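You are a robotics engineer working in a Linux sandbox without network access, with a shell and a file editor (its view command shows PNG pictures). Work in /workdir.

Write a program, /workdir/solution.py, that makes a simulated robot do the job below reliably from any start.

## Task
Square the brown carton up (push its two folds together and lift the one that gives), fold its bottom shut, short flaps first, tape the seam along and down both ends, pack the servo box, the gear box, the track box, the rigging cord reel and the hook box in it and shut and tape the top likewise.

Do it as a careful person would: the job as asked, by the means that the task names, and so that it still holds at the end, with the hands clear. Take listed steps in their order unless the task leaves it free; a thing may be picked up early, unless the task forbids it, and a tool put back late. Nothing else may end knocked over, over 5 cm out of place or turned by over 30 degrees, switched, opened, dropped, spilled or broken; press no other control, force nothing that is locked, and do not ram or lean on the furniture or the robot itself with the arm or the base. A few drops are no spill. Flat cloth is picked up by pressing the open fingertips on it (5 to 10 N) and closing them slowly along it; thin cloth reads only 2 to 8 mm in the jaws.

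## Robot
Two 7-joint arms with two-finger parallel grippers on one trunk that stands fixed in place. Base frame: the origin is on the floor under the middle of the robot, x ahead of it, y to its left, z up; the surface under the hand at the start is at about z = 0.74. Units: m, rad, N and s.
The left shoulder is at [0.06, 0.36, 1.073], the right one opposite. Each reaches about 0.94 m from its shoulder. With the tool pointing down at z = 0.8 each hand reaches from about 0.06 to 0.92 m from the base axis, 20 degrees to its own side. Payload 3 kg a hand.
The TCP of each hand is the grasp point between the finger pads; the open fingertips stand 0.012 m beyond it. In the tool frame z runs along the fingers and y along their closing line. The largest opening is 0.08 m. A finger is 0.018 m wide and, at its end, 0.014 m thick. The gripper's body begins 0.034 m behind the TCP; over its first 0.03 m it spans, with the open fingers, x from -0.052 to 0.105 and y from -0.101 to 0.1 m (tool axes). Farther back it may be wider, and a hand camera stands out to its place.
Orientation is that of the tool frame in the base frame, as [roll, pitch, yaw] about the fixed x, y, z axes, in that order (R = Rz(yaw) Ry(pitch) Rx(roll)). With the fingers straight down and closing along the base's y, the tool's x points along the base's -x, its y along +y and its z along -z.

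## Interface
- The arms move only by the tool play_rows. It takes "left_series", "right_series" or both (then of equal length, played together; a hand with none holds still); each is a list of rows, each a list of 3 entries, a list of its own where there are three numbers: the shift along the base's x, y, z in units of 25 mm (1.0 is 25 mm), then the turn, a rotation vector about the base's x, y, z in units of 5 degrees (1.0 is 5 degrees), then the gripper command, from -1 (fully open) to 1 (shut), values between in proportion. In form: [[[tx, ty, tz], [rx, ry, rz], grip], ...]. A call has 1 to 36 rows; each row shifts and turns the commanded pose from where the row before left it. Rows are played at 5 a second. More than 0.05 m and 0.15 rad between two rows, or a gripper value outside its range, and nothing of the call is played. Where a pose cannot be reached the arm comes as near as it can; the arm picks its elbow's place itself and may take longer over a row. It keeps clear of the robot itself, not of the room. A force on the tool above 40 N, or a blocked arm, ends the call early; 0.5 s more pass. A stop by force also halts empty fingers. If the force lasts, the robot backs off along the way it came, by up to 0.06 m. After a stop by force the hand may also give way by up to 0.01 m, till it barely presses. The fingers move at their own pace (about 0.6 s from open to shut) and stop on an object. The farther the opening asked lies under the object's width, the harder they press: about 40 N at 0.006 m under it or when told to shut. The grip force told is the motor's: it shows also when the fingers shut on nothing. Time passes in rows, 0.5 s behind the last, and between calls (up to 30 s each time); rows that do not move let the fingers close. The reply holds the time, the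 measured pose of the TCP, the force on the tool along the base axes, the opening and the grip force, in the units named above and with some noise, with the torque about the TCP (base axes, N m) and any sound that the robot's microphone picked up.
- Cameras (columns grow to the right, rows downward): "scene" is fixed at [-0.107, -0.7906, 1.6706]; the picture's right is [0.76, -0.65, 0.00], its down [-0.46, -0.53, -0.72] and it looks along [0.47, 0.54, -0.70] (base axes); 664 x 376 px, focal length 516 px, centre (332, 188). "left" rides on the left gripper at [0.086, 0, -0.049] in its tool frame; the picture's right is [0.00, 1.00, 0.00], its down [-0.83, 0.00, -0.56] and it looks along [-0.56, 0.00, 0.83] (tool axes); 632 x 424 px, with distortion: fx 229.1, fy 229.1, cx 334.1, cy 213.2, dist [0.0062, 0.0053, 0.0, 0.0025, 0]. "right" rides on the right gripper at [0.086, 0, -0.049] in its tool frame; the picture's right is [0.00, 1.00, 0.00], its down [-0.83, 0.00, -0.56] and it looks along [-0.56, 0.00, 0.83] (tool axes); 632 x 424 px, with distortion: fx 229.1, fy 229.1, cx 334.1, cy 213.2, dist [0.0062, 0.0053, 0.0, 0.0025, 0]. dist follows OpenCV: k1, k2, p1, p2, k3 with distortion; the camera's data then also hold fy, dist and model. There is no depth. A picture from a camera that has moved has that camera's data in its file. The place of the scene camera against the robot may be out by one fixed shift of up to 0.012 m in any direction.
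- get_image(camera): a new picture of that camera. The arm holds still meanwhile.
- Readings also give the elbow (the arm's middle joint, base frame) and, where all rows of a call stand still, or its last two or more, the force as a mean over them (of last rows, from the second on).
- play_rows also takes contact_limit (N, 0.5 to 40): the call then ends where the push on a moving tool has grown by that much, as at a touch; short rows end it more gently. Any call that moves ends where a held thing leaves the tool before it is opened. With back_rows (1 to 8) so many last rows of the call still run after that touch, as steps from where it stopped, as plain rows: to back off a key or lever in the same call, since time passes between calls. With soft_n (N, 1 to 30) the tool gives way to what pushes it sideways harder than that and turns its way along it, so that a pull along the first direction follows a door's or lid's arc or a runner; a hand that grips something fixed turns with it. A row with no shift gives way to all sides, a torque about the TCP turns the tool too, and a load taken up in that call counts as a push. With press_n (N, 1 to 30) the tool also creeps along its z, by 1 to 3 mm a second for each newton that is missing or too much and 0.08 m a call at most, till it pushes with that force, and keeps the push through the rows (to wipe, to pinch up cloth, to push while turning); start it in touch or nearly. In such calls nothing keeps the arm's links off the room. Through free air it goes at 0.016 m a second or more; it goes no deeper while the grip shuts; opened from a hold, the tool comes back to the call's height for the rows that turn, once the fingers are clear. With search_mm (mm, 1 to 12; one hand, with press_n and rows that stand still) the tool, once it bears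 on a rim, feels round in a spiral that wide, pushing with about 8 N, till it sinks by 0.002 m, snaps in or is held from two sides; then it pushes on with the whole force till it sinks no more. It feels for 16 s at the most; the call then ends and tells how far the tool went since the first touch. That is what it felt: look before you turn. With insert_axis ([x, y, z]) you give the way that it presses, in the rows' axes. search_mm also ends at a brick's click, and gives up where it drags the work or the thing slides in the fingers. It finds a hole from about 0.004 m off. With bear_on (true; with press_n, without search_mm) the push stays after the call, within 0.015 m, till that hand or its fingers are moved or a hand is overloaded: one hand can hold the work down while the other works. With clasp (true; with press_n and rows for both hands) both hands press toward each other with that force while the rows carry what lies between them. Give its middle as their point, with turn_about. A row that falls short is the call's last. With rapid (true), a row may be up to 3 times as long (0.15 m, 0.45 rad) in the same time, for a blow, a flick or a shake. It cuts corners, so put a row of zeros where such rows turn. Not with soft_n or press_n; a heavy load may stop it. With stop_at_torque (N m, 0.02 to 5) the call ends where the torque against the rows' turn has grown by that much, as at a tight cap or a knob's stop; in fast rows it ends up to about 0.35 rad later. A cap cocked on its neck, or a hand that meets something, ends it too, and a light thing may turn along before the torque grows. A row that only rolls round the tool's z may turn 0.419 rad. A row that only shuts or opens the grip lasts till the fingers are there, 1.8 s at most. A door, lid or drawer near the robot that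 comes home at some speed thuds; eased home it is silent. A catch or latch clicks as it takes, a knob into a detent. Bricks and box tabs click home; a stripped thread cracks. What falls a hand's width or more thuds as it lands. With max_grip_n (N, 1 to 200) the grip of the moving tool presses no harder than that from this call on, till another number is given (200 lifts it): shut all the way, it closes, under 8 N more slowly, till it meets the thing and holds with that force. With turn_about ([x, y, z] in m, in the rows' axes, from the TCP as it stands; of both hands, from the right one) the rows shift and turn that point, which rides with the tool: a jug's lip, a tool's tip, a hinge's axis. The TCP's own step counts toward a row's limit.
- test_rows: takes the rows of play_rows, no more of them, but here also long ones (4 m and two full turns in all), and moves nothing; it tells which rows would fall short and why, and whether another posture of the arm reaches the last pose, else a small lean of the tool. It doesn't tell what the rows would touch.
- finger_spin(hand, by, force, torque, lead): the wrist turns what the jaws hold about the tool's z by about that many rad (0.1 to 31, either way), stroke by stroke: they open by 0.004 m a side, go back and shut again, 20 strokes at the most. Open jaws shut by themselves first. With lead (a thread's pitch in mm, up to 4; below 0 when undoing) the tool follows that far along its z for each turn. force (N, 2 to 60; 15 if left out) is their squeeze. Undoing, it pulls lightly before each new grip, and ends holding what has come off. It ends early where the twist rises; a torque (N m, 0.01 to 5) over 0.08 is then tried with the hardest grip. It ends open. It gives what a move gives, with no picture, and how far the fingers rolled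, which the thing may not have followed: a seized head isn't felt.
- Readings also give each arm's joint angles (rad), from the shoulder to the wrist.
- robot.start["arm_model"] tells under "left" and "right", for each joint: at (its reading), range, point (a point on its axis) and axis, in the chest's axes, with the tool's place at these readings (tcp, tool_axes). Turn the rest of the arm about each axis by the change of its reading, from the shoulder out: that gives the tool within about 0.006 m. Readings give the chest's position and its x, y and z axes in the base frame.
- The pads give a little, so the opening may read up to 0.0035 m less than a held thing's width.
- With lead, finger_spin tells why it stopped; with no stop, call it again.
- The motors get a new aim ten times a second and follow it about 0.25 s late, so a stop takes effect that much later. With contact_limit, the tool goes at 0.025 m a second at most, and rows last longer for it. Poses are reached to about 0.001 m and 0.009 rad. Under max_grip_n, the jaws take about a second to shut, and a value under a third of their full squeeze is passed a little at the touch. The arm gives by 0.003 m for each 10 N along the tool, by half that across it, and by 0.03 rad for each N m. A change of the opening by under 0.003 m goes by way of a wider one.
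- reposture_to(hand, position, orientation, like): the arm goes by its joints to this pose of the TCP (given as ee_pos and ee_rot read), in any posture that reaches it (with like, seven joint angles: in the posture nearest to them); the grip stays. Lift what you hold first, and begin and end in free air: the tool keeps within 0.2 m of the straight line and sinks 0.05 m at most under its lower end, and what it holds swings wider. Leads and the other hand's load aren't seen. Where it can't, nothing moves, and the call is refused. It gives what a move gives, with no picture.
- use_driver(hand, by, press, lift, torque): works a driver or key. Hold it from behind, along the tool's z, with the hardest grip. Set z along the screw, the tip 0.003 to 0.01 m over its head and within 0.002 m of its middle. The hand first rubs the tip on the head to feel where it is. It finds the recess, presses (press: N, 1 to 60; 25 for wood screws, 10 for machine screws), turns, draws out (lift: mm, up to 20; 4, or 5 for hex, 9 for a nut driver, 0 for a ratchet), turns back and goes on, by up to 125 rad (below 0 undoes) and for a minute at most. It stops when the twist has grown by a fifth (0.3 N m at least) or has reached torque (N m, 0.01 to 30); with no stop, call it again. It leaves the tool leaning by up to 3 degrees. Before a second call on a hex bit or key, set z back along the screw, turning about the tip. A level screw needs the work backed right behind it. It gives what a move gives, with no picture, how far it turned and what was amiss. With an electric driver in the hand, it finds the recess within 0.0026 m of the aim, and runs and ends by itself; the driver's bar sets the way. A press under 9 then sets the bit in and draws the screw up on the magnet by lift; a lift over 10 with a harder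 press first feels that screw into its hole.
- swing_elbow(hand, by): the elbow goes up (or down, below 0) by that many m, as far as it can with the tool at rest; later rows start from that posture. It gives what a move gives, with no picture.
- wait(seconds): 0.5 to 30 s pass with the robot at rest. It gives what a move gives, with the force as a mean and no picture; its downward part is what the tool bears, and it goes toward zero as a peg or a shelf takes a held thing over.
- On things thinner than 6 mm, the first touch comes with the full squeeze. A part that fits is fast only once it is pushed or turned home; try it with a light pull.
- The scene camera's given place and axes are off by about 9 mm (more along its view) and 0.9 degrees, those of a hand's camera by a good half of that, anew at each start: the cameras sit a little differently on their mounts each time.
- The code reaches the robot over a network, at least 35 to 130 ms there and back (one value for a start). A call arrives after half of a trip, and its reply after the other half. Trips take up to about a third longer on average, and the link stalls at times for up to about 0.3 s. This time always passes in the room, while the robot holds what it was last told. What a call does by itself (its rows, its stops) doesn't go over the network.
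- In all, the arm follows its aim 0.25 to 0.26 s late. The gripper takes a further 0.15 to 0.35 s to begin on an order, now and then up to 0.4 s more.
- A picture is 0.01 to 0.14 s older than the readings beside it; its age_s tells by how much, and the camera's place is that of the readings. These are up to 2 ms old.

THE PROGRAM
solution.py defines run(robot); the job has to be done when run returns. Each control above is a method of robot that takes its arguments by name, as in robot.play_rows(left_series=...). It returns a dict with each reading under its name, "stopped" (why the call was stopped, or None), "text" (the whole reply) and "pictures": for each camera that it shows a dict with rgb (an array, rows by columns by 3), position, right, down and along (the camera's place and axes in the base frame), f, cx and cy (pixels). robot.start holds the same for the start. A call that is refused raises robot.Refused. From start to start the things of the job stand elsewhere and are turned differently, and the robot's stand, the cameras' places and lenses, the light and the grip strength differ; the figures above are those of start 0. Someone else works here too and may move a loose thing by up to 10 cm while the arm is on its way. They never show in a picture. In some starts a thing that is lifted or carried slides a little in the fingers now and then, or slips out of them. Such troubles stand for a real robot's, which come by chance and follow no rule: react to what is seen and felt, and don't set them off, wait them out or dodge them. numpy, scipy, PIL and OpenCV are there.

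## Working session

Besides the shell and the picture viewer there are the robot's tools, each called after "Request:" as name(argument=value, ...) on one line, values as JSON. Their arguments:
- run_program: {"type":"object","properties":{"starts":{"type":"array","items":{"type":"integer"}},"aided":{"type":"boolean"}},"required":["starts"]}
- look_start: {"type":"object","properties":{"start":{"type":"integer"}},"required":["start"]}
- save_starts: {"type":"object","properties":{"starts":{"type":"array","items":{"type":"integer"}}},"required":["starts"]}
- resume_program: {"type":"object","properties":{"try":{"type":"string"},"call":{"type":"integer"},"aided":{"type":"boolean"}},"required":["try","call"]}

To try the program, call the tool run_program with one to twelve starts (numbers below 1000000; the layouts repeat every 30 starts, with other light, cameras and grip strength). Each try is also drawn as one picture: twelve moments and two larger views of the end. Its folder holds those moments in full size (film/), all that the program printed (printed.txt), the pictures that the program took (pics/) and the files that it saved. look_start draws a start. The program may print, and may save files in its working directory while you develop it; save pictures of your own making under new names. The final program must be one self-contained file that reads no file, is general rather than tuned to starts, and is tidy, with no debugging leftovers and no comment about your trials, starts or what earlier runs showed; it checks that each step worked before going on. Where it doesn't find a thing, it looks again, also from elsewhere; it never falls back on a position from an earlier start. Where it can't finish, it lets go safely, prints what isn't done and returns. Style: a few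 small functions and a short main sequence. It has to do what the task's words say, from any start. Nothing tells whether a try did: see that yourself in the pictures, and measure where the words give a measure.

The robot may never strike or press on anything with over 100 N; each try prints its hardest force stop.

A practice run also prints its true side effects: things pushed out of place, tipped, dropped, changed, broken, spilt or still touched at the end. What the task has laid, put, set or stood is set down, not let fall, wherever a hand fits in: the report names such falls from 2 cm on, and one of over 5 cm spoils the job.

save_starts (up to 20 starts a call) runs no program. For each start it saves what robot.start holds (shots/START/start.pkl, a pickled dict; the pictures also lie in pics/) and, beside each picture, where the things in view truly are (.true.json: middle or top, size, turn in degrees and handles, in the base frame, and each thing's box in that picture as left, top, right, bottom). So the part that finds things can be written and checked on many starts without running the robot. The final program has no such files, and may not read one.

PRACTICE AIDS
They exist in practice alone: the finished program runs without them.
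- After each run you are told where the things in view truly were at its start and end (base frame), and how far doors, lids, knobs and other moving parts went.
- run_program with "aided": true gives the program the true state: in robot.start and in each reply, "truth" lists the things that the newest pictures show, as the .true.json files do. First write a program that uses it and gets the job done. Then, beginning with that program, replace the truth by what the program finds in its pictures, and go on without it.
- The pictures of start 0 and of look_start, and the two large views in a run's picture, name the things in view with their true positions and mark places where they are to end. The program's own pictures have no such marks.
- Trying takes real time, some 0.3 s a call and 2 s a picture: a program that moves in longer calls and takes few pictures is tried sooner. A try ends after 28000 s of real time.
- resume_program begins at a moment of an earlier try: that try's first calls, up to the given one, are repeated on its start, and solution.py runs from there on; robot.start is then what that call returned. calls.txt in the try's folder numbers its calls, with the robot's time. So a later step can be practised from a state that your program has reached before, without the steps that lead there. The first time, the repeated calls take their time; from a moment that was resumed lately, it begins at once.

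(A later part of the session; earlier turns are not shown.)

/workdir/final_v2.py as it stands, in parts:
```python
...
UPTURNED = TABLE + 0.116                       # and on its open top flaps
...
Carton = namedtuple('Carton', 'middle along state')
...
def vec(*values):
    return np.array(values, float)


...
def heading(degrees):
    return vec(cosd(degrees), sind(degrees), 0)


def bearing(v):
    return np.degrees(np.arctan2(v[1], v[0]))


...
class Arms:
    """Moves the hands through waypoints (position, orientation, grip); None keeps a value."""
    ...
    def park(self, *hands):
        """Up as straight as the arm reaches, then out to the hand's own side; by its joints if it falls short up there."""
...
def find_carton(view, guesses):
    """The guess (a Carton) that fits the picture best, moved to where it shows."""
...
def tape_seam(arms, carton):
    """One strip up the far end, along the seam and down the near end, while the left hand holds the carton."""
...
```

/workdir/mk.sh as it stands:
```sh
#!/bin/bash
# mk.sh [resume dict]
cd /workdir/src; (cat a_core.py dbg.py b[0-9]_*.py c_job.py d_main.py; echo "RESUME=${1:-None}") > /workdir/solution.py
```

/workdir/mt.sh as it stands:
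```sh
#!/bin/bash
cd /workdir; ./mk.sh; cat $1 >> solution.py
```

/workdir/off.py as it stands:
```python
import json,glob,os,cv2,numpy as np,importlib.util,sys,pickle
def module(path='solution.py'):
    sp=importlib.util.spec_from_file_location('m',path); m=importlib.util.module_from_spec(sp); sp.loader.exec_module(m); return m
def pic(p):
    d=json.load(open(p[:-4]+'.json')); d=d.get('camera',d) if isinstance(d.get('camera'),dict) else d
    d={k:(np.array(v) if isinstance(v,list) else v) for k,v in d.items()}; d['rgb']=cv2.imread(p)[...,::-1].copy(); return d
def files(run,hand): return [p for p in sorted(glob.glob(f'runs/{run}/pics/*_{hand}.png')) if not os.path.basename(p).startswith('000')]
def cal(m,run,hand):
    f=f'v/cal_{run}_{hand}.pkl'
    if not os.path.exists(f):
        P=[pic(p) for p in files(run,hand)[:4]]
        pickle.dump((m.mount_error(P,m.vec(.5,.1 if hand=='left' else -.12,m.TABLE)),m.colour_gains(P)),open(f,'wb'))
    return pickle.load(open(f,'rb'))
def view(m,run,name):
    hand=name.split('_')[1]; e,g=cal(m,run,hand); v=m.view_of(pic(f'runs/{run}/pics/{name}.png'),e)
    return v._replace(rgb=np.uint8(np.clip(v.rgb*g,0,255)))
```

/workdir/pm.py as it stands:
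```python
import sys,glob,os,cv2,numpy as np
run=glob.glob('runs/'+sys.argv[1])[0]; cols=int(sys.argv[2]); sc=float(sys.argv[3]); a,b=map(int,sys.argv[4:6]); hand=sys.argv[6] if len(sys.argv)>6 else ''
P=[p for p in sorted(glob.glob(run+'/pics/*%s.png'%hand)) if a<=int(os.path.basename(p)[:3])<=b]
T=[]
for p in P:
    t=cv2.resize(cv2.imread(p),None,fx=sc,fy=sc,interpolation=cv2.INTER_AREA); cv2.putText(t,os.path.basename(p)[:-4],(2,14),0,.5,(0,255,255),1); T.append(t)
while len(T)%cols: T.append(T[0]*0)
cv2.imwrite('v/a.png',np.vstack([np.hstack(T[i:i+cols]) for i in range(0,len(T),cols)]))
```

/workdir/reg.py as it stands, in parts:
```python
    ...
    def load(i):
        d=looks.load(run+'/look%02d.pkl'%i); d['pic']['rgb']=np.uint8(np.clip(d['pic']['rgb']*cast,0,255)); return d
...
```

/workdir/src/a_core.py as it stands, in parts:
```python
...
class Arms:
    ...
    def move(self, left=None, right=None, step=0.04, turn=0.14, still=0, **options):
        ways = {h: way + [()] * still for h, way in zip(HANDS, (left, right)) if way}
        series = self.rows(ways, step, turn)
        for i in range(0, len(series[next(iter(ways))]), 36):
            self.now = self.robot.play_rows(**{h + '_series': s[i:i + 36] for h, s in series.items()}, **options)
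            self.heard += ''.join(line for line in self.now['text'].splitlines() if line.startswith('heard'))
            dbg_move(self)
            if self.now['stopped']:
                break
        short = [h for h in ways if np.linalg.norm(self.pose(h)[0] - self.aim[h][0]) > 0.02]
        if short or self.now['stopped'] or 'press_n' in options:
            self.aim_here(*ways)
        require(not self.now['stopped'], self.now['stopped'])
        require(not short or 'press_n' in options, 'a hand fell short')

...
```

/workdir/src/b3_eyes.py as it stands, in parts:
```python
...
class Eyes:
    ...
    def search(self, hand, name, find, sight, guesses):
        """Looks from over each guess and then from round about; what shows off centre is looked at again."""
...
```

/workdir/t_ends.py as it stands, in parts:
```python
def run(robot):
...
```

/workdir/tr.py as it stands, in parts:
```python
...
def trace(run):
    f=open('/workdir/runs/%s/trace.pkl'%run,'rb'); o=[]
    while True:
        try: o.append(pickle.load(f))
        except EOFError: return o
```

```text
truly, at the start (base frame, m): servo box middle [0.422, 0.191, 0.759], turned -87.0 degrees; brown carton inside top [0.384, -0.091, 0.813], turned -81.0 degrees; gear box middle [0.421, 0.091, 0.758], turned -96.0 degrees; track box middle [0.332, 0.184, 0.76], turned -94.0 degrees; rigging cord reel middle [0.33, 0.082, 0.76], turned 89.0 degrees; hook box middle [0.508, 0.125, 0.761], turned -85.0 degrees; brown carton back top flap middle [0.526, -0.21, 0.751], turned to 0.0 degrees (shut 90.0, open 0.0); leaflet middle [0.75, -0.175, 0.873], turned -90.0 degrees; brown carton right top flap middle [0.527, -0.24, 0.744], turned to -0.0 degrees (shut 90.0, open 0.0); brown carton back wall middle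 [0.446, -0.223, 0.751], turned to 178.0 degrees (shut 90.0, open 0.0); yellow duster middle [0.585, 0.359, 0.756]; brown carton right wall middle [0.451, -0.253, 0.744], turned to 2.0 degrees (shut 90.0, open 0.0); blue bench towel middle [0.445, 0.39, 0.756]; red tape gun middle [0.467, -0.464, 0.775], turned -1.0 degrees; brown carton back bottom flap middle [0.365, -0.236, 0.751], turned to 0.0 degrees (shut 90.0, open 0.0); brown carton front top flap middle [0.504, -0.072, 0.742], turned to 0.0 degrees (shut 90.0, open 0.0)
truly, at the end (base frame, m): brown carton middle [0.473, -0.065, 0.856], turned -142.0 degrees; servo box middle [0.422, 0.191, 0.759], turned -87.0 degrees; brown carton inside top [0.517, -0.122, 0.896], turned -142.0 degrees; gear box middle [0.451, 0.093, 0.758], turned -97.0 degrees; track box middle [0.332, 0.184, 0.76], turned -94.0 degrees; rigging cord reel middle [0.33, 0.082, 0.76], turned 89.0 degrees; hook box middle [0.508, 0.125, 0.761], turned -85.0 degrees; red tape gun middle [0.487, -0.46, 0.775], turned 2.0 degrees; brown carton left bottom flap middle [0.569, -0.082, 0.898], turned to 89.8 degrees (shut 90.0, open 0.0); brown carton left wall middle [0.598, -0.06, 0.856], turned to 89.7 degrees (shut 90.0, open 0.0); brown carton back bottom flap middle [0.539, -0.151, 0.903], turned to 89.2 degrees (shut 90.0, open 0.0); brown carton front bottom flap middle [0.495, -0.093, 0.902], turned to 90.1 degrees (shut 90.0, open 0.0); brown carton back wall middle [0.561, -0.179, 0.856], turned to 90.3 degrees (shut 90.0, open 0.0); brown carton right bottom flap middle [0.464, -0.163, 0.898], turned to 89.8 degrees (shut 90.0, open 0.0); tape gun board middle [0.466, -0.465, 0.743], turned -91.0 degrees; brown carton right wall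 middle [0.436, -0.184, 0.856], turned to 89.7 degrees (shut 90.0, open 0.0)
truly, parts that move: brown carton back top flap turns from 90 (shut) to 0 (open) degrees: 0 at the start, -0.4 to 2.2 on the way, 1 at the end; brown carton right top flap turns from 90 (shut) to 0 (open) degrees: -0 at the start, -0 to -0 on the way, -0 at the end; brown carton back wall turns from 90 (shut) to 0 (open) degrees: 178 at the start, 45 to 178 on the way, 90.3 at the end; brown carton right wall turns from 90 (shut) to 0 (open) degrees: 2 at the start, 2 to 135 on the way, 89.7 at the end; brown carton back bottom flap turns from 90 (shut) to 0 (open) degrees: 0 at the start, -0.1 to 89.9 on the way, 89.2 at the end; brown carton front top flap turns from 90 (shut) to 0 (open) degrees: 0 at the start, -0.5 to 1 on the way, 0.3 at the end; brown carton left top flap turns from 90 (shut) to 0 (open) degrees: 0 at the start, 0 to 0 on the way, 0 at the end; brown carton left wall turns from 90 (shut) to 0 (open) degrees: 2 at the start, 2 to 135 on the way, 89.7 at the end
Mishap: the tape did not run off all the way
Mishap: the tape did not run off all the way
Mishap: stopped in row 7 (right hand): the held thing left the tool; the commanded pose is now the measured one
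Mishap: the tape did not run off all the way
Mishap: the tape did not run off all the way
Mishap: five tries at making the carton "taped" went wrong
Not done: taping its bottom, packing it, folding its top, taping its top

start 227: the program ran to its end; ended at 931 s after 403 calls; force stops 0; side effects: none; picture: runs/069_start227/film.png
truly, at the start (base frame, m): brown carton middle [0.555, -0.091, 0.742], turned -93.0 degrees; servo box middle [0.544, 0.184, 0.759], turned -85.0 degrees; brown carton inside top [0.515, -0.089, 0.813], turned -93.0 degrees; gear box middle [0.546, 0.084, 0.758], turned -94.0 degrees; track box middle [0.455, 0.175, 0.76], turned -92.0 degrees; rigging cord reel middle [0.456, 0.073, 0.76], turned 91.0 degrees; hook box middle [0.633, 0.121, 0.761], turned -83.0 degrees; brown carton back wall middle [0.548, -0.231, 0.751], turned to 178.0 degrees (shut 90.0, open 0.0); brown carton back bottom flap middle [0.467, -0.227, 0.751], turned to 0.0 degrees (shut 90.0, open 0.0); brown carton right wall middle [0.547, -0.261, 0.744], turned to 2.0 degrees (shut 90.0, open 0.0); brown carton right bottom flap middle [0.47, -0.257, 0.744], turned to -0.0 degrees (shut 90.0, open 0.0); brown carton back top flap middle [0.63, -0.235, 0.751], turned to 0.0 degrees (shut 90.0, open 0.0); brown carton right top flap middle [0.624, -0.264, 0.744], turned to -0.0 degrees (shut 90.0, open 0.0); brown carton front bottom flap middle [0.474, -0.087, 0.742], turned to 0.0 degrees (shut 90.0, open 0.0); brown carton left wall middle [0.556, -0.061, 0.748], turned to 2.0 degrees (shut 90.0, open 0.0); brown carton left bottom flap middle [0.479, -0.057, 0.748], turned to 0.0 degrees (shut 90.0, open 0.0)
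truly, at the end (base frame, m): brown carton middle [0.49, -0.071, 0.787], turned 35.0 degrees; servo box middle [0.552, -0.152, 0.756], turned -55.0 degrees; track box middle [0.574, -0.103, 0.761], turned -56.0 degrees; red tape gun middle [0.556, -0.457, 0.775], turned -11.0 degrees; tape gun board middle [0.551, -0.459, 0.743], turned -102.0 degrees; goods board middle [0.54, 0.134, 0.743], turned -89.0 degrees; brown carton back top flap middle [0.551, -0.16, 0.833], turned to 89.9 degrees (shut 90.0, open 0.0); blue bench towel middle [0.545, 0.39, 0.756]; brown carton right top flap middle [0.585, -0.092, 0.829], turned to 90.0 degrees (shut 90.0, open 0.0); yellow duster middle [0.685, 0.359, 0.756]; brown carton left top flap middle [0.476, -0.168, 0.829], turned to 90.0 degrees (shut 90.0, open 0.0); brown carton front top flap middle [0.51, -0.1, 0.833], turned to 90.3 degrees (shut 90.0, open 0.0); brown carton back wall middle [0.572, -0.189, 0.787], turned to 90.1 degrees (shut 90.0, open 0.0); brown carton right wall middle [0.615, -0.072, 0.787], turned to 89.9 degrees (shut 90.0, open 0.0); brown carton left wall middle [0.447, -0.188, 0.787], turned to 89.9 degrees (shut 90.0, open 0.0)
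truly, parts that move: brown carton back wall turns from 90 (shut) to 0 (open) degrees: 178 at the start, 45 to 178 on the way, 90.1 at the end; brown carton back bottom flap turns from 90 (shut) to 0 (open) degrees: 0 at the start, -0.2 to 90 on the way, 90 at the end; brown carton right wall turns from 90 (shut) to 0 (open) degrees: 2 at the start, 2 to 135 on the way, 89.9 at the end; brown carton right bottom flap turns from 90 (shut) to 0 (open) degrees: -0 at the start, -0 to 134.1 on the way, 89.7 at the end; brown carton back top flap turns from 90 (shut) to 0 (open) degrees: 0 at the start, -0.4 to 90.1 on the way, 89.9 at the end; brown carton right top flap turns from 90 (shut) to 0 (open) degrees: -0 at the start, -0 to 132.9 on the way, 90 at the end; brown carton front bottom flap turns from 90 (shut) to 0 (open) degrees: 0 at the start, 0 to 90.3 on the way, 90 at the end; brown carton left wall turns from 90 (shut) to 0 (open) degrees: 2 at the start, 2 to 135 on the way, 89.9 at the end
Mishap: stopped in row 7 (left hand): the held thing left the tool; the commanded pose is now the measured one
The carton is packed and taped.

start 224: the program ran to its end; ended at 893 s after 381 calls; force stops 0; side effects: none; picture: runs/069_start224/film.png
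truly, at the start (base frame, m): brown carton middle [0.56, -0.19, 0.742], turned -74.0 degrees; servo box middle [0.549, 0.09, 0.759], turned -83.0 degrees; brown carton inside top [0.522, -0.201, 0.813], turned -74.0 degrees; gear box middle [0.554, -0.01, 0.758], turned -92.0 degrees; track box middle [0.46, 0.078, 0.76], turned -90.0 degrees; rigging cord reel middle [0.464, -0.024, 0.76], turned 93.0 degrees; hook box middle [0.639, 0.029, 0.761], turned -81.0 degrees; yellow duster middle [0.685, 0.259, 0.756]; red tape gun middle [0.569, -0.548, 0.775], turned 0.0 degrees; brown carton right bottom flap middle [0.533, -0.375, 0.744], turned to -0.0 degrees (shut 90.0, open 0.0); brown carton back bottom flap middle [0.521, -0.347, 0.751], turned to 0.0 degrees (shut 90.0, open 0.0); blue bench towel middle [0.545, 0.29, 0.756]; brown carton back wall middle [0.599, -0.324, 0.751], turned to 178.0 degrees (shut 90.0, open 0.0); tape gun board middle [0.568, -0.548, 0.743], turned -90.0 degrees; brown carton back top flap middle [0.677, -0.302, 0.751], turned to 0.0 degrees (shut 90.0, open 0.0); goods board middle [0.547, 0.04, 0.743], turned -87.0 degrees
truly, at the end (base frame, m): brown carton middle [0.494, -0.164, 0.787], turned 29.0 degrees; servo box middle [0.546, -0.249, 0.756], turned -61.0 degrees; track box middle [0.572, -0.198, 0.761], turned -61.0 degrees; brown carton back top flap middle [0.547, -0.258, 0.833], turned to 89.6 degrees (shut 90.0, open 0.0); red tape gun middle [0.567, -0.544, 0.775], turned 2.0 degrees; brown carton left top flap middle [0.472, -0.259, 0.829], turned to 89.7 degrees (shut 90.0, open 0.0); brown carton back wall middle [0.565, -0.289, 0.787], turned to 90.1 degrees (shut 90.0, open 0.0); blue bench towel middle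 [0.545, 0.29, 0.756]; yellow duster middle [0.685, 0.259, 0.756]; brown carton right top flap middle [0.587, -0.194, 0.829], turned to 89.7 degrees (shut 90.0, open 0.0); brown carton front top flap middle [0.512, -0.195, 0.833], turned to 90.0 degrees (shut 90.0, open 0.0); tape gun board middle [0.568, -0.548, 0.743], turned -90.0 degrees; brown carton left wall middle [0.441, -0.276, 0.787], turned to 89.9 degrees (shut 90.0, open 0.0); goods board middle [0.547, 0.04, 0.743], turned -87.0 degrees; brown carton back bottom flap middle [0.547, -0.258, 0.742], turned to 90.0 degrees (shut 90.0, open 0.0); brown carton right wall middle [0.618, -0.176, 0.787], turned to 89.9 degrees (shut 90.0, open 0.0)
truly, parts that move: brown carton right bottom flap turns from 90 (shut) to 0 (open) degrees: -0 at the start, -0 to 134.4 on the way, 89.7 at the end; brown carton back bottom flap turns from 90 (shut) to 0 (open) degrees: 0 at the start, -0.1 to 90 on the way, 90 at the end; brown carton back wall turns from 90 (shut) to 0 (open) degrees: 178 at the start, 45 to 178 on the way, 90.1 at the end; brown carton back top flap turns from 90 (shut) to 0 (open) degrees: 0 at the start, -0.4 to 89.8 on the way, 89.6 at the end; brown carton left wall turns from 90 (shut) to 0 (open) degrees: 2 at the start, 2 to 135 on the way, 89.9 at the end; brown carton left top flap turns from 90 (shut) to 0 (open) degrees: 0 at the start, -1.4 to 134.1 on the way, 89.7 at the end; brown carton left bottom flap turns from 90 (shut) to 0 (open) degrees: 0 at the start, 0 to 134.2 on the way, 89.7 at the end; brown carton front top flap turns from 90 (shut) to 0 (open) degrees: 0 at the start, -0.2 to 90.1 on the way, 90 at the end
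The carton is packed and taped.
```

```bash
cd /workdir && python3 ver.py '069_start252' '069_start260' '069_start23[2345]' | cut -c1-60 && python3 -c "
import cv2; a=cv2.imread('v/a.png'); cv2.imwrite('v/b.png',cv2.resize(a,None,fx=.75,fy=.75,interpolation=cv2.INTER_AREA))" && python3 ver.py '069_start23[789]' '069_start22[47]' | cut -c1-60 && python3 -c "
import cv2; a=cv2.imread('v/a.png'); cv2.imwrite('v/c.png',cv2.resize(a,None,fx=.75,fy=.75,interpolation=cv2.INTER_AREA))"
```

```text
runs/069_start232 5 fetches The carton is packed and taped.
runs/069_start233 6 fetches Mishap: the track box has been m
runs/069_start234 5 fetches The carton is packed and taped.
runs/069_start235 6 fetches Mishap: the track box has been m
runs/069_start252 6 fetches Mishap: the rigging cord reel ha
runs/069_start260 7 fetches Mishap: stopped in row 7 (left h
runs/069_start224 5 fetches The carton is packed and taped.
runs/069_start227 6 fetches Mishap: stopped in row 7 (left h
runs/069_start237 5 fetches The carton is packed and taped.
runs/069_start238 6 fetches Mishap: stopped in row 4 (left h
runs/069_start239 5 fetches The carton is packed and taped.
```

View /workdir/v/b.png

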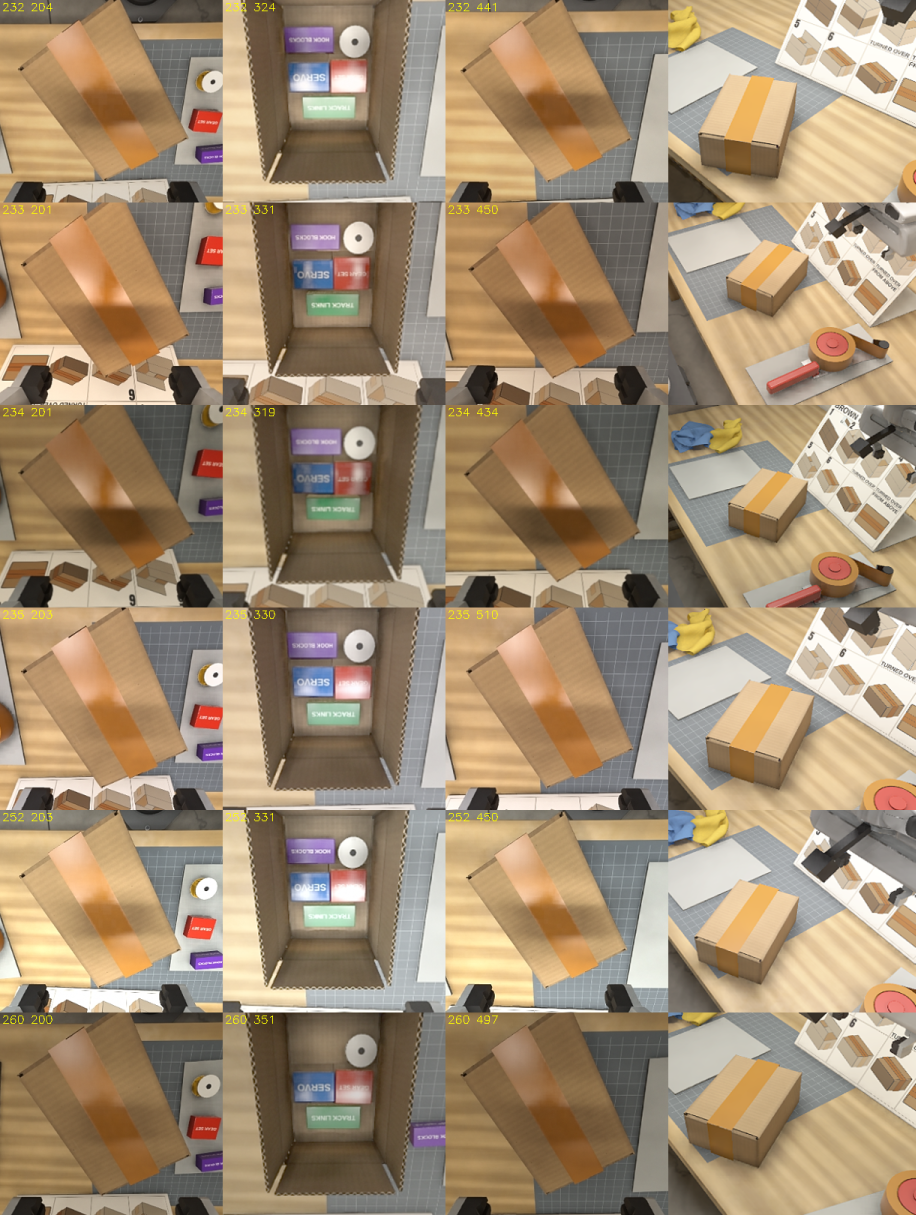

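View /workdir/v/c.png

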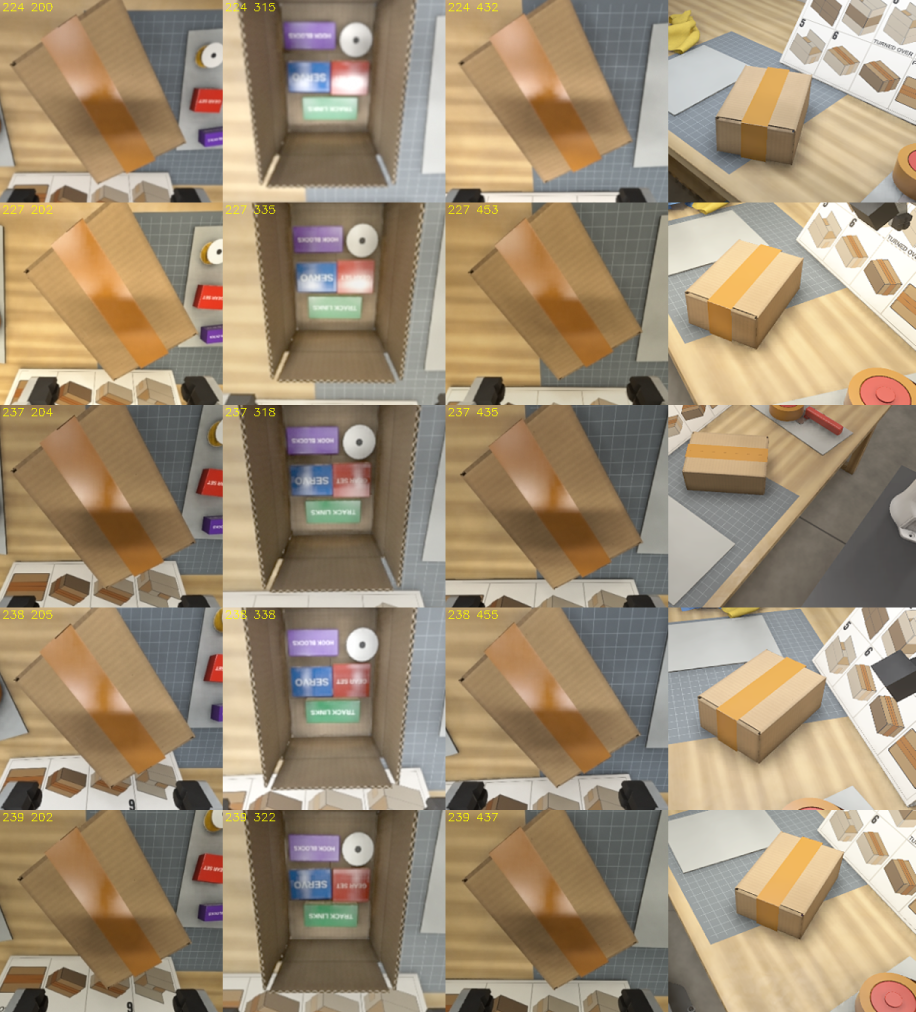

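```bash
cd /workdir && python3 pm.py '069_start260' 4 0.45 351 410 right && cp v/a.png v/b.png && python3 pm.py '069_start240' 4 0.5 140 560 && sed -n 118,215p runs/069_start240/calls.txt | tr '\n' ';' | sed 's/play_rows//g; s/ s //g'; echo; echo; sed -n 118,165p runs/069_start239/calls.txt | tr '\n' ';' | sed 's/play_rows//g; s/ s //g'
```

```text
118 280.6;119 282.2;120 284.1;121 286.7;122 286.8get_image;123 291.1;124 294.3;125 298.1;126 299.3;127 300.7;128 301.9;129 302.9;130 303.9;131 305.0;132 306.0;133 307.0;134 308.4;135 309.3;136 310.3;137 311.9;138 312.9;139 313.8;140 316.2;141 317.2;142 318.1;143 319.1;144 320.7;145 324.3;146 326.6;147 330.0;148 331.2;149 335.4;150 343.1;151 349.9;152 351.7;153 353.7;154 355.9;155 357.1;156 364.2;157 365.4;158 366.6;159 367.8;160 368.9;161 369.8;162 370.8;163 371.9;164 374.1;165 375.1;166 376.0;167 377.0;168 378.0;169 379.9;170 380.9;171 381.9;172 382.9;173 384.0;174 385.0;175 386.0;176 387.4;177 388.3;178 389.3;179 390.1;180 393.5;181 394.4;182 395.4;183 396.4;184 397.4;185 399.1;186 400.9;187 402.3;188 404.9;189 405.8;190 409.4;191 413.8;192 416.6;193 417.7wait;194 421.5;195 424.0reposture_to;196 425.4reposture_to;197 426.4;198 429.1;199 429.2get_image;200 433.5;201 436.2;202 436.3get_image;203 438.2;204 438.3get_image;205 442.1;206 445.2;207 448.6;208 450.2;209 452.2;210 454.7;211 454.8get_image;212 459.5;213 462.7;214 466.5;215 467.6;

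118 289.3;119 291.0;120 293.0;121 295.7;122 295.8get_image;123 300.4;124 303.6;125 307.5;126 308.7;127 310.2;128 311.4;129 313.7;130 316.1;131 317.1;132 318.6;133 321.6;134 324.3;135 327.9;136 329.2;137 333.4;138 341.3;139 348.1;140 349.9;141 352.0;142 354.0;143 355.3;144 362.5;145 363.8;146 365.0;147 366.3;148 368.7;149 370.8;150 371.6;151 375.2;152 376.2;153 377.9;154 379.7;155 381.1;156 383.8;157 384.8;158 388.7;159 393.1;160 395.1;161 399.8;162 402.4reposture_to;163 404.6reposture_to;164 407.4;165 407.5get_image;
```

View /workdir/v/b.png

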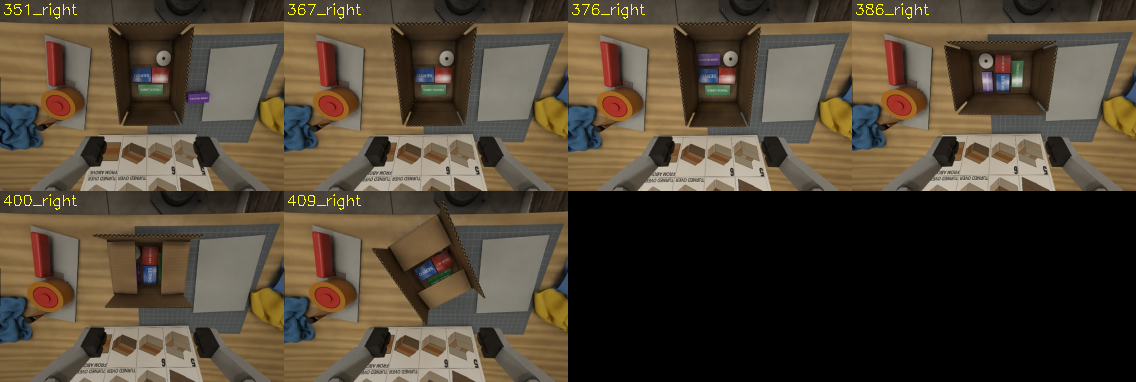

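View /workdir/v/a.png

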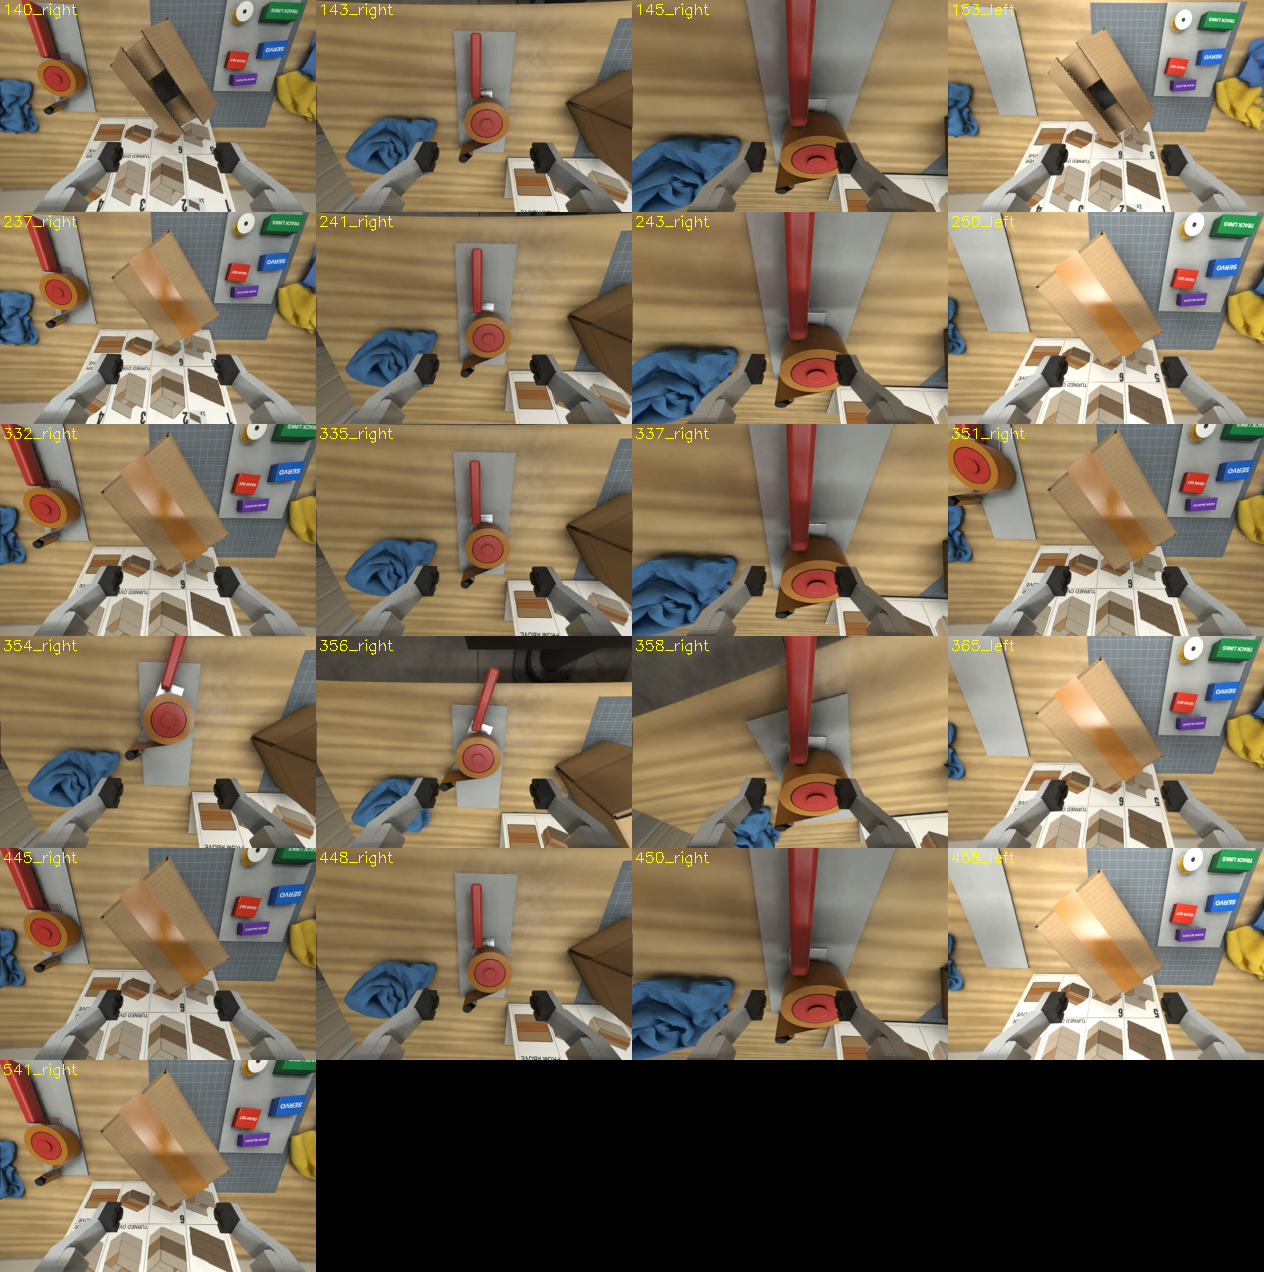

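```bash
cd /workdir && python3 - <<'EOF'
from off import *
m=module('final_v2.py'); run='069_start240'
print(cal(m,run,'left'),cal(m,run,'right'))
v=view(m,run,'153_left'); c=m.find_carton(v,[m.Carton(m.vec(.517,-.122,m.UPTURNED),m.heading(36),'roof')]); print(c,m.bearing(c.along))
for n in('250','365','458'):
    v=view(m,run,n+'_left'); c2=m.find_carton(v,[m.Carton(m.vec(.517,-.122,m.UPTURNED),m.heading(36),'taped')]); print(c2.middle,m.bearing(c2.along))
open('t_240.py','w').write('''def run(robot):
    arms=Arms(robot); arms.grip['right']=1; arms.grip['left']=-1
    old=globals()['dbg_move']
    def noisy(a,joints=False):
        old(a,joints); h=[l for l in a.now['text'].splitlines() if l.startswith('heard')]
        if h: log('      t=%%.1f'%%a.now['time'],h)
    globals()['dbg_move']=noisy
    try: tape_seam(arms,Carton(vec(%r,%r,UPTURNED),heading(%r),'roof'))
    except Trouble as e: print(e)
    arms.park('left')
    u=heading(%r); c=vec(%r,%r,UPTURNED+.02)
    for cam,z,x in ((c-u*.24+Z*.1,u*.5-Z*.85,Z),):
        pass
'''%(float(c.middle[0]),float(c.middle[1]),float(m.bearing(c.along)),float(m.bearing(c.along)),float(c.middle[0]),float(c.middle[1])))
EOF
./mt.sh t_240.py; cat t_ends.py
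```

```text
(array([-0.00044052,  0.00204922,  0.00204702, -0.00031776,  0.00784567,
       -0.00492734]), array([1.01203293, 1.        , 0.99997786])) (array([-0.00141247,  0.00209201,  0.0036855 ,  0.00248655,  0.00041336,
       -0.01025282]), array([1.01298396, 1.        , 1.0115383 ]))
Carton(middle=array([ 0.5083, -0.1233,  0.856 ]), along=array([0.82313637, 0.56784375, 0.        ]), state='roof') 34.6
[ 0.5086 -0.1237  0.856 ] 34.879999999999995
[ 0.5097 -0.1237  0.856 ] 35.58
[ 0.5127 -0.1223  0.856 ] 36.49
def run(robot):
    job=Job(robot); arms,eyes=job.arms,job.eyes
    eyes.errors={h:np.zeros(6) for h in HANDS}
    arms.park()
    T=truth(robot.get_image(camera='scene')); t=T['brown carton']; u=heading(t['yaw']); c=vec(*t['centre']); u=u*np.sign(u[0]); 
    s=np.sign((vec(*T['back wall']['centre'])-c)@left_of(u)) if 'back wall' in T else -1
    c=c+s*left_of(u)*.0715; log(c,u)
    for sg,lean,back,up in((1,0,.07,.125),(-1,-10,.08,.115)):
        R=rot(Z,bearing(u))@rot(Z,0 if sg>0 else 179)@rot(Y,lean)@DOWN
        p=c-sg*u*(.1+back)+Z*up-R@CAMERA
        if sg<0: arms.move(right=[(vec(.5,-.2,1.1),rot(Z,100)@DOWN)])
        try: arms.move(right=[(level(p,1.05),R,-1),(p,)],still=2)
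        except Trouble as e: log(e)
        eyes.picture('right'); arms.move(right=[(level(p,1.08),)])
```

Request:
resume_program(try="069_start240", call=122, aided=true)

```text
start 240: the program ran to its end; ended at 411 s after 69 calls; force stops 0; side effects: parcel gun is still touched; picture: runs/070_start240/film.png
truly, at the start (base frame, m): servo box middle [0.422, 0.191, 0.759], turned -87.0 degrees; brown carton inside top [0.384, -0.091, 0.813], turned -81.0 degrees; gear box middle [0.421, 0.091, 0.758], turned -96.0 degrees; track box middle [0.332, 0.184, 0.76], turned -94.0 degrees; rigging cord reel middle [0.33, 0.082, 0.76], turned 89.0 degrees; hook box middle [0.508, 0.125, 0.761], turned -85.0 degrees; brown carton back top flap middle [0.526, -0.21, 0.751], turned to 0.0 degrees (shut 90.0, open 0.0); leaflet middle [0.75, -0.175, 0.873], turned -90.0 degrees; brown carton right top flap middle [0.527, -0.24, 0.744], turned to -0.0 degrees (shut 90.0, open 0.0); brown carton back wall middle [0.446, -0.223, 0.751], turned to 178.0 degrees (shut 90.0, open 0.0); yellow duster middle [0.585, 0.359, 0.756]; brown carton right wall middle [0.451, -0.253, 0.744], turned to 2.0 degrees (shut 90.0, open 0.0); blue bench towel middle [0.445, 0.39, 0.756]; red tape gun middle [0.467, -0.464, 0.775], turned -1.0 degrees; brown carton back bottom flap middle [0.365, -0.236, 0.751], turned to 0.0 degrees (shut 90.0, open 0.0); brown carton front top flap middle [0.504, -0.072, 0.742], turned to 0.0 degrees (shut 90.0, open 0.0)
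truly, at the end (base frame, m): brown carton middle [0.467, -0.064, 0.856], turned -145.0 degrees; servo box middle [0.422, 0.191, 0.759], turned -87.0 degrees; brown carton inside top [0.509, -0.123, 0.896], turned -145.0 degrees; gear box middle [0.451, 0.093, 0.758], turned -97.0 degrees; track box middle [0.332, 0.184, 0.76], turned -94.0 degrees; rigging cord reel middle [0.33, 0.082, 0.76], turned 89.0 degrees; hook box middle [0.508, 0.125, 0.761], turned -85.0 degrees; red tape gun middle [0.573, -0.346, 1.128], turned 32.0 degrees; brown carton back bottom flap middle [0.529, -0.153, 0.902], turned to 89.5 degrees (shut 90.0, open 0.0); brown carton right bottom flap middle [0.454, -0.161, 0.898], turned to 90.0 degrees (shut 90.0, open 0.0); brown carton back wall middle [0.55, -0.182, 0.856], turned to 90.3 degrees (shut 90.0, open 0.0); brown carton left bottom flap middle [0.563, -0.085, 0.898], turned to 90.0 degrees (shut 90.0, open 0.0); brown carton right wall middle [0.425, -0.182, 0.856], turned to 89.7 degrees (shut 90.0, open 0.0); brown carton front bottom flap middle [0.488, -0.093, 0.902], turned to 90.3 degrees (shut 90.0, open 0.0); yellow duster middle [0.585, 0.359, 0.756]; goods board middle [0.416, 0.141, 0.743], turned -91.0 degrees
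truly, parts that move: brown carton back top flap turns from 90 (shut) to 0 (open) degrees: 0 at the start, -0.4 to 0.5 on the way, 0.3 at the end; brown carton right top flap turns from 90 (shut) to 0 (open) degrees: -0 at the start, -0 to -0 on the way, -0 at the end; brown carton back wall turns from 90 (shut) to 0 (open) degrees: 178 at the start, 45 to 178 on the way, 90.3 at the end; brown carton right wall turns from 90 (shut) to 0 (open) degrees: 2 at the start, 2 to 135 on the way, 89.7 at the end; brown carton back bottom flap turns from 90 (shut) to 0 (open) degrees: 0 at the start, -0.1 to 90 on the way, 89.5 at the end; brown carton front top flap turns from 90 (shut) to 0 (open) degrees: 0 at the start, 0 to 1 on the way, 0.7 at the end; brown carton left top flap turns from 90 (shut) to 0 (open) degrees: 0 at the start, 0 to 0 on the way, 0 at the end; brown carton left wall turns from 90 (shut) to 0 (open) degrees: 2 at the start, 2 to 135 on the way, 89.7 at the end
the tape did not run off all the way
```

```bash
cd /workdir && cut -c1-170 runs/070_start240/log.txt | head -120; echo ------; grep -A28 -m1 astride runs/064_start104/log.txt | cut -c1-150
```

```text
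[astride] t=294 [0.467, -0.065, 0.856] -145.0 90 bB=87 fB=88 L [-0.  0. 11.] R [ 0. -0. -4.]
    rise [-119.4   -0.8  -44.1] F [ 1.  0. -0.] T 0.11 0.0221 
    bear 2.2 [-115.4   -0.9  -43.7] F [-2.  0.  0.] T -0.31 0.0221 
    bear 3.3 [-112.5   -0.9  -43.3] F [-4.  0.  0.] T -0.51 0.0218 
    bear 3.3 [-110.3   -0.7  -43.8] F [-4.  0.  0.] T -0.51 0.0223 
    bear 3.6 [-108.6   -0.2  -43.4] F [-4. -1. -0.] T -0.57 0.0225 
    rise [-108.5   -0.3  -40.9] F [-3.  0. -1.] T -0.52 0.0225 
    bear 3.6 [-106.4   -0.6  -40.3] F [-5.  0. -0.] T -0.56 0.0228 
    bear 3.8 [-104.9   -0.3  -41.1] F [-5.  1.  0.] T -0.60 0.023 
    rise [-104.2   -0.6  -36.9] F [-4.  1. -1.] T -0.57 0.023 
    bear 3.8 [-102.9   -0.1  -36.6] F [-4. -1. -0.] T -0.60 0.023 
    bear 3.7 [-101.7   -0.3  -36.2] F [-4. -0. -0.] T -0.58 0.0231 
    rise [-101.3    0.2  -28.2] F [-4. -1.  0.] T -0.54 0.0233 
      t=313.6 ['heard: rip']
    bear 4.0 [-99.9  -0.1 -28.4] F [-3. -0.  0.] T -0.63 0.0234  rip
    bear 3.8 [-97.8  -0.1 -28.5] F [-4. -0. -0.] T -0.60 0.0238 
    rise [-97.4  -0.1 -10.4] F [-4. -0.  1.] T -0.47 0.0238 
      t=318.0 ['heard: rip']
    bear 3.8 [-96.2   0.1  -9.9] F [-4.  0.  0.] T -0.60 0.024  rip
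    bear 3.7 [-95.    0.3 -10.3] F [-4.  0.  0.] T -0.58 0.0241 
    bear 3.8 [-93.5   0.2  -9.8] F [-4.  1.  1.] T -0.60 0.0241 
    far [-92.5  -0.7  -5. ] F [-3.  1. -0.] T -0.59 0.0242 
      t=327.3 ['heard: rip']
    top [-94.3  -0.9  15.4] F [-0.  0.  8.] T 0.05 0.0219  rip
      t=330.6 ['heard: rip, rip']
    top [-61.6   0.5  15.3] F [-1. -1.  7.] T -0.04 0.0219  rip, rip
      t=343.9 ['heard: rip, rip, rip, rip']
      t=350.9 ['heard: rip, rip, rip, rip']
    top [73.1 -1.2 15.5] F [-1.  1.  7.] T -0.21 0.0219  rip, rip, rip, rip rip, rip, rip, rip
[sideways] t=355 [0.467, -0.065, 0.856] -145.0 90  L [-0.  0. 10.] R [ 1. -1.  3.]
      t=357.0 ['heard: rip']
    top [94.9  0.4 15.1] F [-0. -0.  6.] T -0.07 0.0219  rip
    corner [119.   -0.2  -6.9] F [-0. -0.  0.] T 0.29 0.0223 
    rise [119.   -0.1  -8.2] F [0. 0. 0.] T 0.27 0.0223 
    bear 2.2 [115.9  -0.   -9.6] F [ 1.  0. -0.] T 0.54 0.0223 
    bear 3.0 [114.1  -0.1  -9.3] F [ 2. -1.  0.] T 0.63 0.0227 
    bear 2.9 [113.6  -0.4  -9. ] F [ 3. -0.  0.] T 0.61 0.0231 
    bear 2.9 [111.4   0.5  -9.9] F [4. 1. 0.] T 0.62 0.0232 
    bear 2.6 [110.    0.5  -9.9] F [ 3. -0. -0.] T 0.58 0.0236 
    bear 3.4 [107.9   0.4  -9.9] F [3. 0. 1.] T 0.67 0.0239 
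    rise [107.1   0.4 -27. ] F [ 2. -0. -0.] T 0.57 0.0237 
    bear 3.2 [105.8  -0.2 -27.2] F [3. 0. 1.] T 0.65 0.0243 
    bear 3.7 [104.3   0.5 -27. ] F [4. 0. 0.] T 0.70 0.0243 
    bear 3.6 [103.    0.1 -27.2] F [ 2. -0. -0.] T 0.69 0.0245 
    bear 3.4 [101.6  -0.  -27.4] F [ 4.  0. -0.] T 0.67 0.0247 
    rise [101.4  -0.7 -37.5] F [ 3. -0.  0.] T 0.62 0.0247 
    bear 3.7 [ 99.8  -0.1 -38.7] F [ 4. -0.  1.] T 0.71 0.0253 
    bear 4.0 [ 99.    0.1 -38.5] F [3. 1. 0.] T 0.74 0.0254 
    bear 3.9 [ 98.5   0.  -38.4] F [4. 1. 2.] T 0.72 0.0253 
    rise [ 98.4  -0.2 -41.9] F [ 3. -0.  0.] T 0.64 0.0254 
    bear 4.1 [ 97.3   0.  -42.2] F [4. 0. 0.] T 0.75 0.0257 
    bear 3.8 [ 96.7   0.1 -42.1] F [ 4. -1.  1.] T 0.72 0.0258 
    bear 3.6 [ 95.4   0.6 -41.8] F [4. 0. 0.] T 0.70 0.026 
    rise [ 95.2  -0.2 -45.6] F [4. 0. 0.] T 0.72 0.026 
    bear 3.8 [ 94.7  -0.4 -45.8] F [ 4.  0. -0.] T 0.72 0.026 
    bear 4.1 [ 93.4  -0.  -46.1] F [ 4. -1.  1.] T 0.75 0.0262 
    eased [ 93.8  -0.4 -44.4] F [ 1. -1. -0.] T 0.47 0.0262 
    lean 29 laid 14 [ 98.4   1.5 -40.6] F [ 9.  1. 10.] T 0.81 0.0275 
  TXT t=401 ['heard: snap']
      t=400.9 ['heard: snap']
    away [   1.6 -219.3  101.9] F [ 0. -0. -0.] T 0.26 0.0225  snap
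  posture t=411 [ 0.13 -0.08  0.17] [ 0.31  0.28 -0.81]
------
[astride] t=297 [0.5, -0.162, 0.856] -152.0 90 bB=87 fB=88 L [ 1. -0. 10.] R [ 0.  0. -4.]
    rise [-118.9    1.5  -43.7] F [-0. -0.  1.] T 0.11 0.022 
    bear 2.2 [-115.5    0.9  -43.7] F [-3.  0. -0.] T -0.31 0.022 
    bear 4.0 [-114.4    0.8  -43.9] F [-4. -0.  1.] T -0.64 0.022  rip
    rise [-113.6    1.   -28.2] F [-3. -1.  0.] T -0.65 0.022  rip
    rise [-113.5   -0.4  -10.1] F [-4. -0. -1.] T -0.61 0.022  rip
    far [-113.2   -0.6   -4.2] F [-4. -0. -1.] T -0.61 0.022 
    top [-93.5   2.1  12.6] F [0. 0. 7.] T 0.23 0.022  rip
    top [-62.7   0.7  12.7] F [-0.  1.  8.] T -0.05 0.022  rip, rip
    top [78.7 -0.9 12.6] F [-1.  1.  8.] T -0.27 0.022  rip, rip, rip, rip rip, rip, rip, rip
[sideways] t=341 [0.501, -0.164, 0.856] -152.0 90  L [ 1. -1.  9.] R [-0.  1.  4.]
    top [95.2 -0.7 12.6] F [1. 0. 7.] T -0.22 0.022  rip
    corner [119.8  -0.6  -7. ] F [ 0.  0. -0.] T 0.29 0.022 
    rise [119.4  -1.2  -8.4] F [ 2. -1. -0.] T 0.29 0.022 
    bear 1.8 [116.5  -1.8 -10.2] F [ 2.  1. -1.] T 0.49 0.022 
    bear 5.0 [115.3  -2.  -11.1] F [ 3.  0. -1.] T 0.85 0.022  rip
    rise [115.1  -1.6 -27. ] F [5. 0. 2.] T 0.75 0.022  rip
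    rise [115.2  -2.6 -37.7] F [ 5. -0.  1.] T 0.73 0.022 
    bear 5.0 [114.9  -2.1 -38.1] F [ 5. -1.  0.] T 0.84 0.022 
    rise [115.   -1.8 -40.8] F [ 4. -1.  0.] T 0.72 0.022  rip
    eased [115.3  -1.6 -40.8] F [ 2. -0. -0.] T 0.54 0.022 
  TXT t=363 ['heard: snap']
    lean 41 laid 18 [115.4  -0.6 -39.1] F [ 3. -0. -0.] T 0.56 0.022  snap
    away [   1.3 -221.1   98.8] F [-0. -0.  0.] T 0.25 0.022 
[gun down] t=379 [0.501, -0.163, 0.856] -151.0 90  L [ 0.  0. -0.] R [-1. -0. -2.]
  posture t=386 [ 0.14 -0.08  0.16] [ 0.2  -0.14 -0.36]
  posture t=387 [ 0.14 -0.08  0.16] [ 0.1  -0.13 -0.26]
LOOK20 t=390 r taped 0.535 -0.227 28 err -0.7 -0.4 -0.7 | taped 1.76 0.86, roof 1.28 
  posture t=395 [ 0.68 -0.08 -0.36] [ 0.08 -0.13 -0.24]
```

```bash
cd /workdir && python3 - <<'EOF'
import pickle,glob,numpy as np,re,collections
for r in sorted(glob.glob('runs/0[4-7]*/trace.pkl')):
    if not re.search(r'/0(47|54|55|57|64|70)',r): continue
    f=open(r,'rb'); F=[];O=[]
    try:
        while 1:
            d=pickle.load(f)
            if .018<d['right_opening']<.03 and d['right_finger_force']>20: F.append(d['right_finger_force']); O.append(d['right_opening'])
    except EOFError: pass
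    if F: print(r.split('/')[1],'%.1f'%np.median(F),'max opening',max(O),end=' | ')
print()
# first-contact presses: force reached and whether a rip came
rows=collections.defaultdict(list)
for r in sorted(glob.glob('runs/0[5-7]*/log.txt')):
    wall=None; got=0
    for l in open(r):
        if l.startswith('[astride]'): wall,got='far',0
        if 'corner' in l: wall,got='near',0
        m=re.match(r'\s+bear ([\d.]+) \[',l)
        if m and not got: rows[wall].append((float(m[1]),'rip' in l))
        if wall and re.match(r'\s+(bear|rise)',l) and 'rip' in l: got=1
for w,R in rows.items(): print(w,'rip:',sorted(a for a,b in R if b),'\n  none:',sorted(a for a,b in R if not b and a>2.5))
EOF
```

```text
047_start0 39.8 max opening 0.0223 | 047_start22 42.7 max opening 0.0219 | 047_start24 25.9 max opening 0.0219 | 047_start9 36.8 max opening 0.0223 | 054_start24 25.9 max opening 0.0238 | 054_start28 38.8 max opening 0.022 | 055_start12 23.9 max opening 0.0225 | 055_start20 34.8 max opening 0.0221 | 055_start24 25.9 max opening 0.023 | 055_start3 42.7 max opening 0.0221 | 057_start60 32.9 max opening 0.0225 | 057_start74 27.9 max opening 0.0219 | 057_start77 34.9 max opening 0.0221 | 057_start86 37.8 max opening 0.022 | 064_start104 33.9 max opening 0.022 | 064_start116 40.7 max opening 0.0221 | 064_start91 37.8 max opening 0.0219 | 064_start95 43.8 max opening 0.022 | 064_start97 31.8 max opening 0.0219 | 064_start99 28.0 max opening 0.0224 | 070_start240 20.2 max opening 0.0275 | 
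far rip: [3.7, 3.7, 3.7, 3.7, 3.9, 4.0, 4.0, 4.0, 4.0, 4.0, 4.1, 4.1, 4.1, 4.2, 4.2, 4.2, 4.2, 4.2, 4.2, 4.2, 4.3, 4.3, 4.3, 4.4, 4.4, 4.4, 4.4, 4.5, 4.6, 4.6, 4.6, 4.7, 4.7, 4.8, 4.8, 4.9, 5.0] 
  none: [2.6, 2.7, 2.7, 2.7, 2.7, 2.7, 2.8, 2.8, 2.8, 2.8, 2.9, 2.9, 3.0, 3.2, 3.2, 3.3, 3.3, 3.3, 3.4, 3.4, 3.6, 3.6, 3.7, 3.8, 3.8, 3.8, 3.9, 4.2, 4.3, 4.3, 4.3, 4.3, 4.4, 4.4, 4.5, 4.5, 4.5, 4.5, 4.5, 4.6, 4.6, 4.7, 4.8]
near rip: [3.2, 3.3, 3.5, 3.5, 3.6, 3.6, 3.7, 3.7, 3.7, 3.8, 3.9, 3.9, 3.9, 3.9, 3.9, 4.0, 4.0, 4.0, 4.1, 4.1, 4.1, 4.1, 4.1, 4.2, 4.3, 4.3, 4.3, 4.4, 4.4, 4.4, 4.7, 4.7, 4.7, 4.8, 4.8, 4.8, 5.0, 5.2, 5.4, 5.5] 
  none: [2.6, 2.6, 2.7, 2.8, 2.8, 2.8, 2.9, 2.9, 3.0, 3.1, 3.2, 3.2, 3.2, 3.3, 3.4, 3.4, 3.6, 3.6, 3.7, 3.7, 3.8, 3.8, 3.8, 3.8, 3.9, 4.0, 4.1, 4.1, 4.4, 4.6, 4.7, 4.7, 4.7, 5.1, 5.2, 5.5, 5.7, 6.1]
None rip: [] 
  none: [2.6, 3.7, 3.9, 4.1]
```

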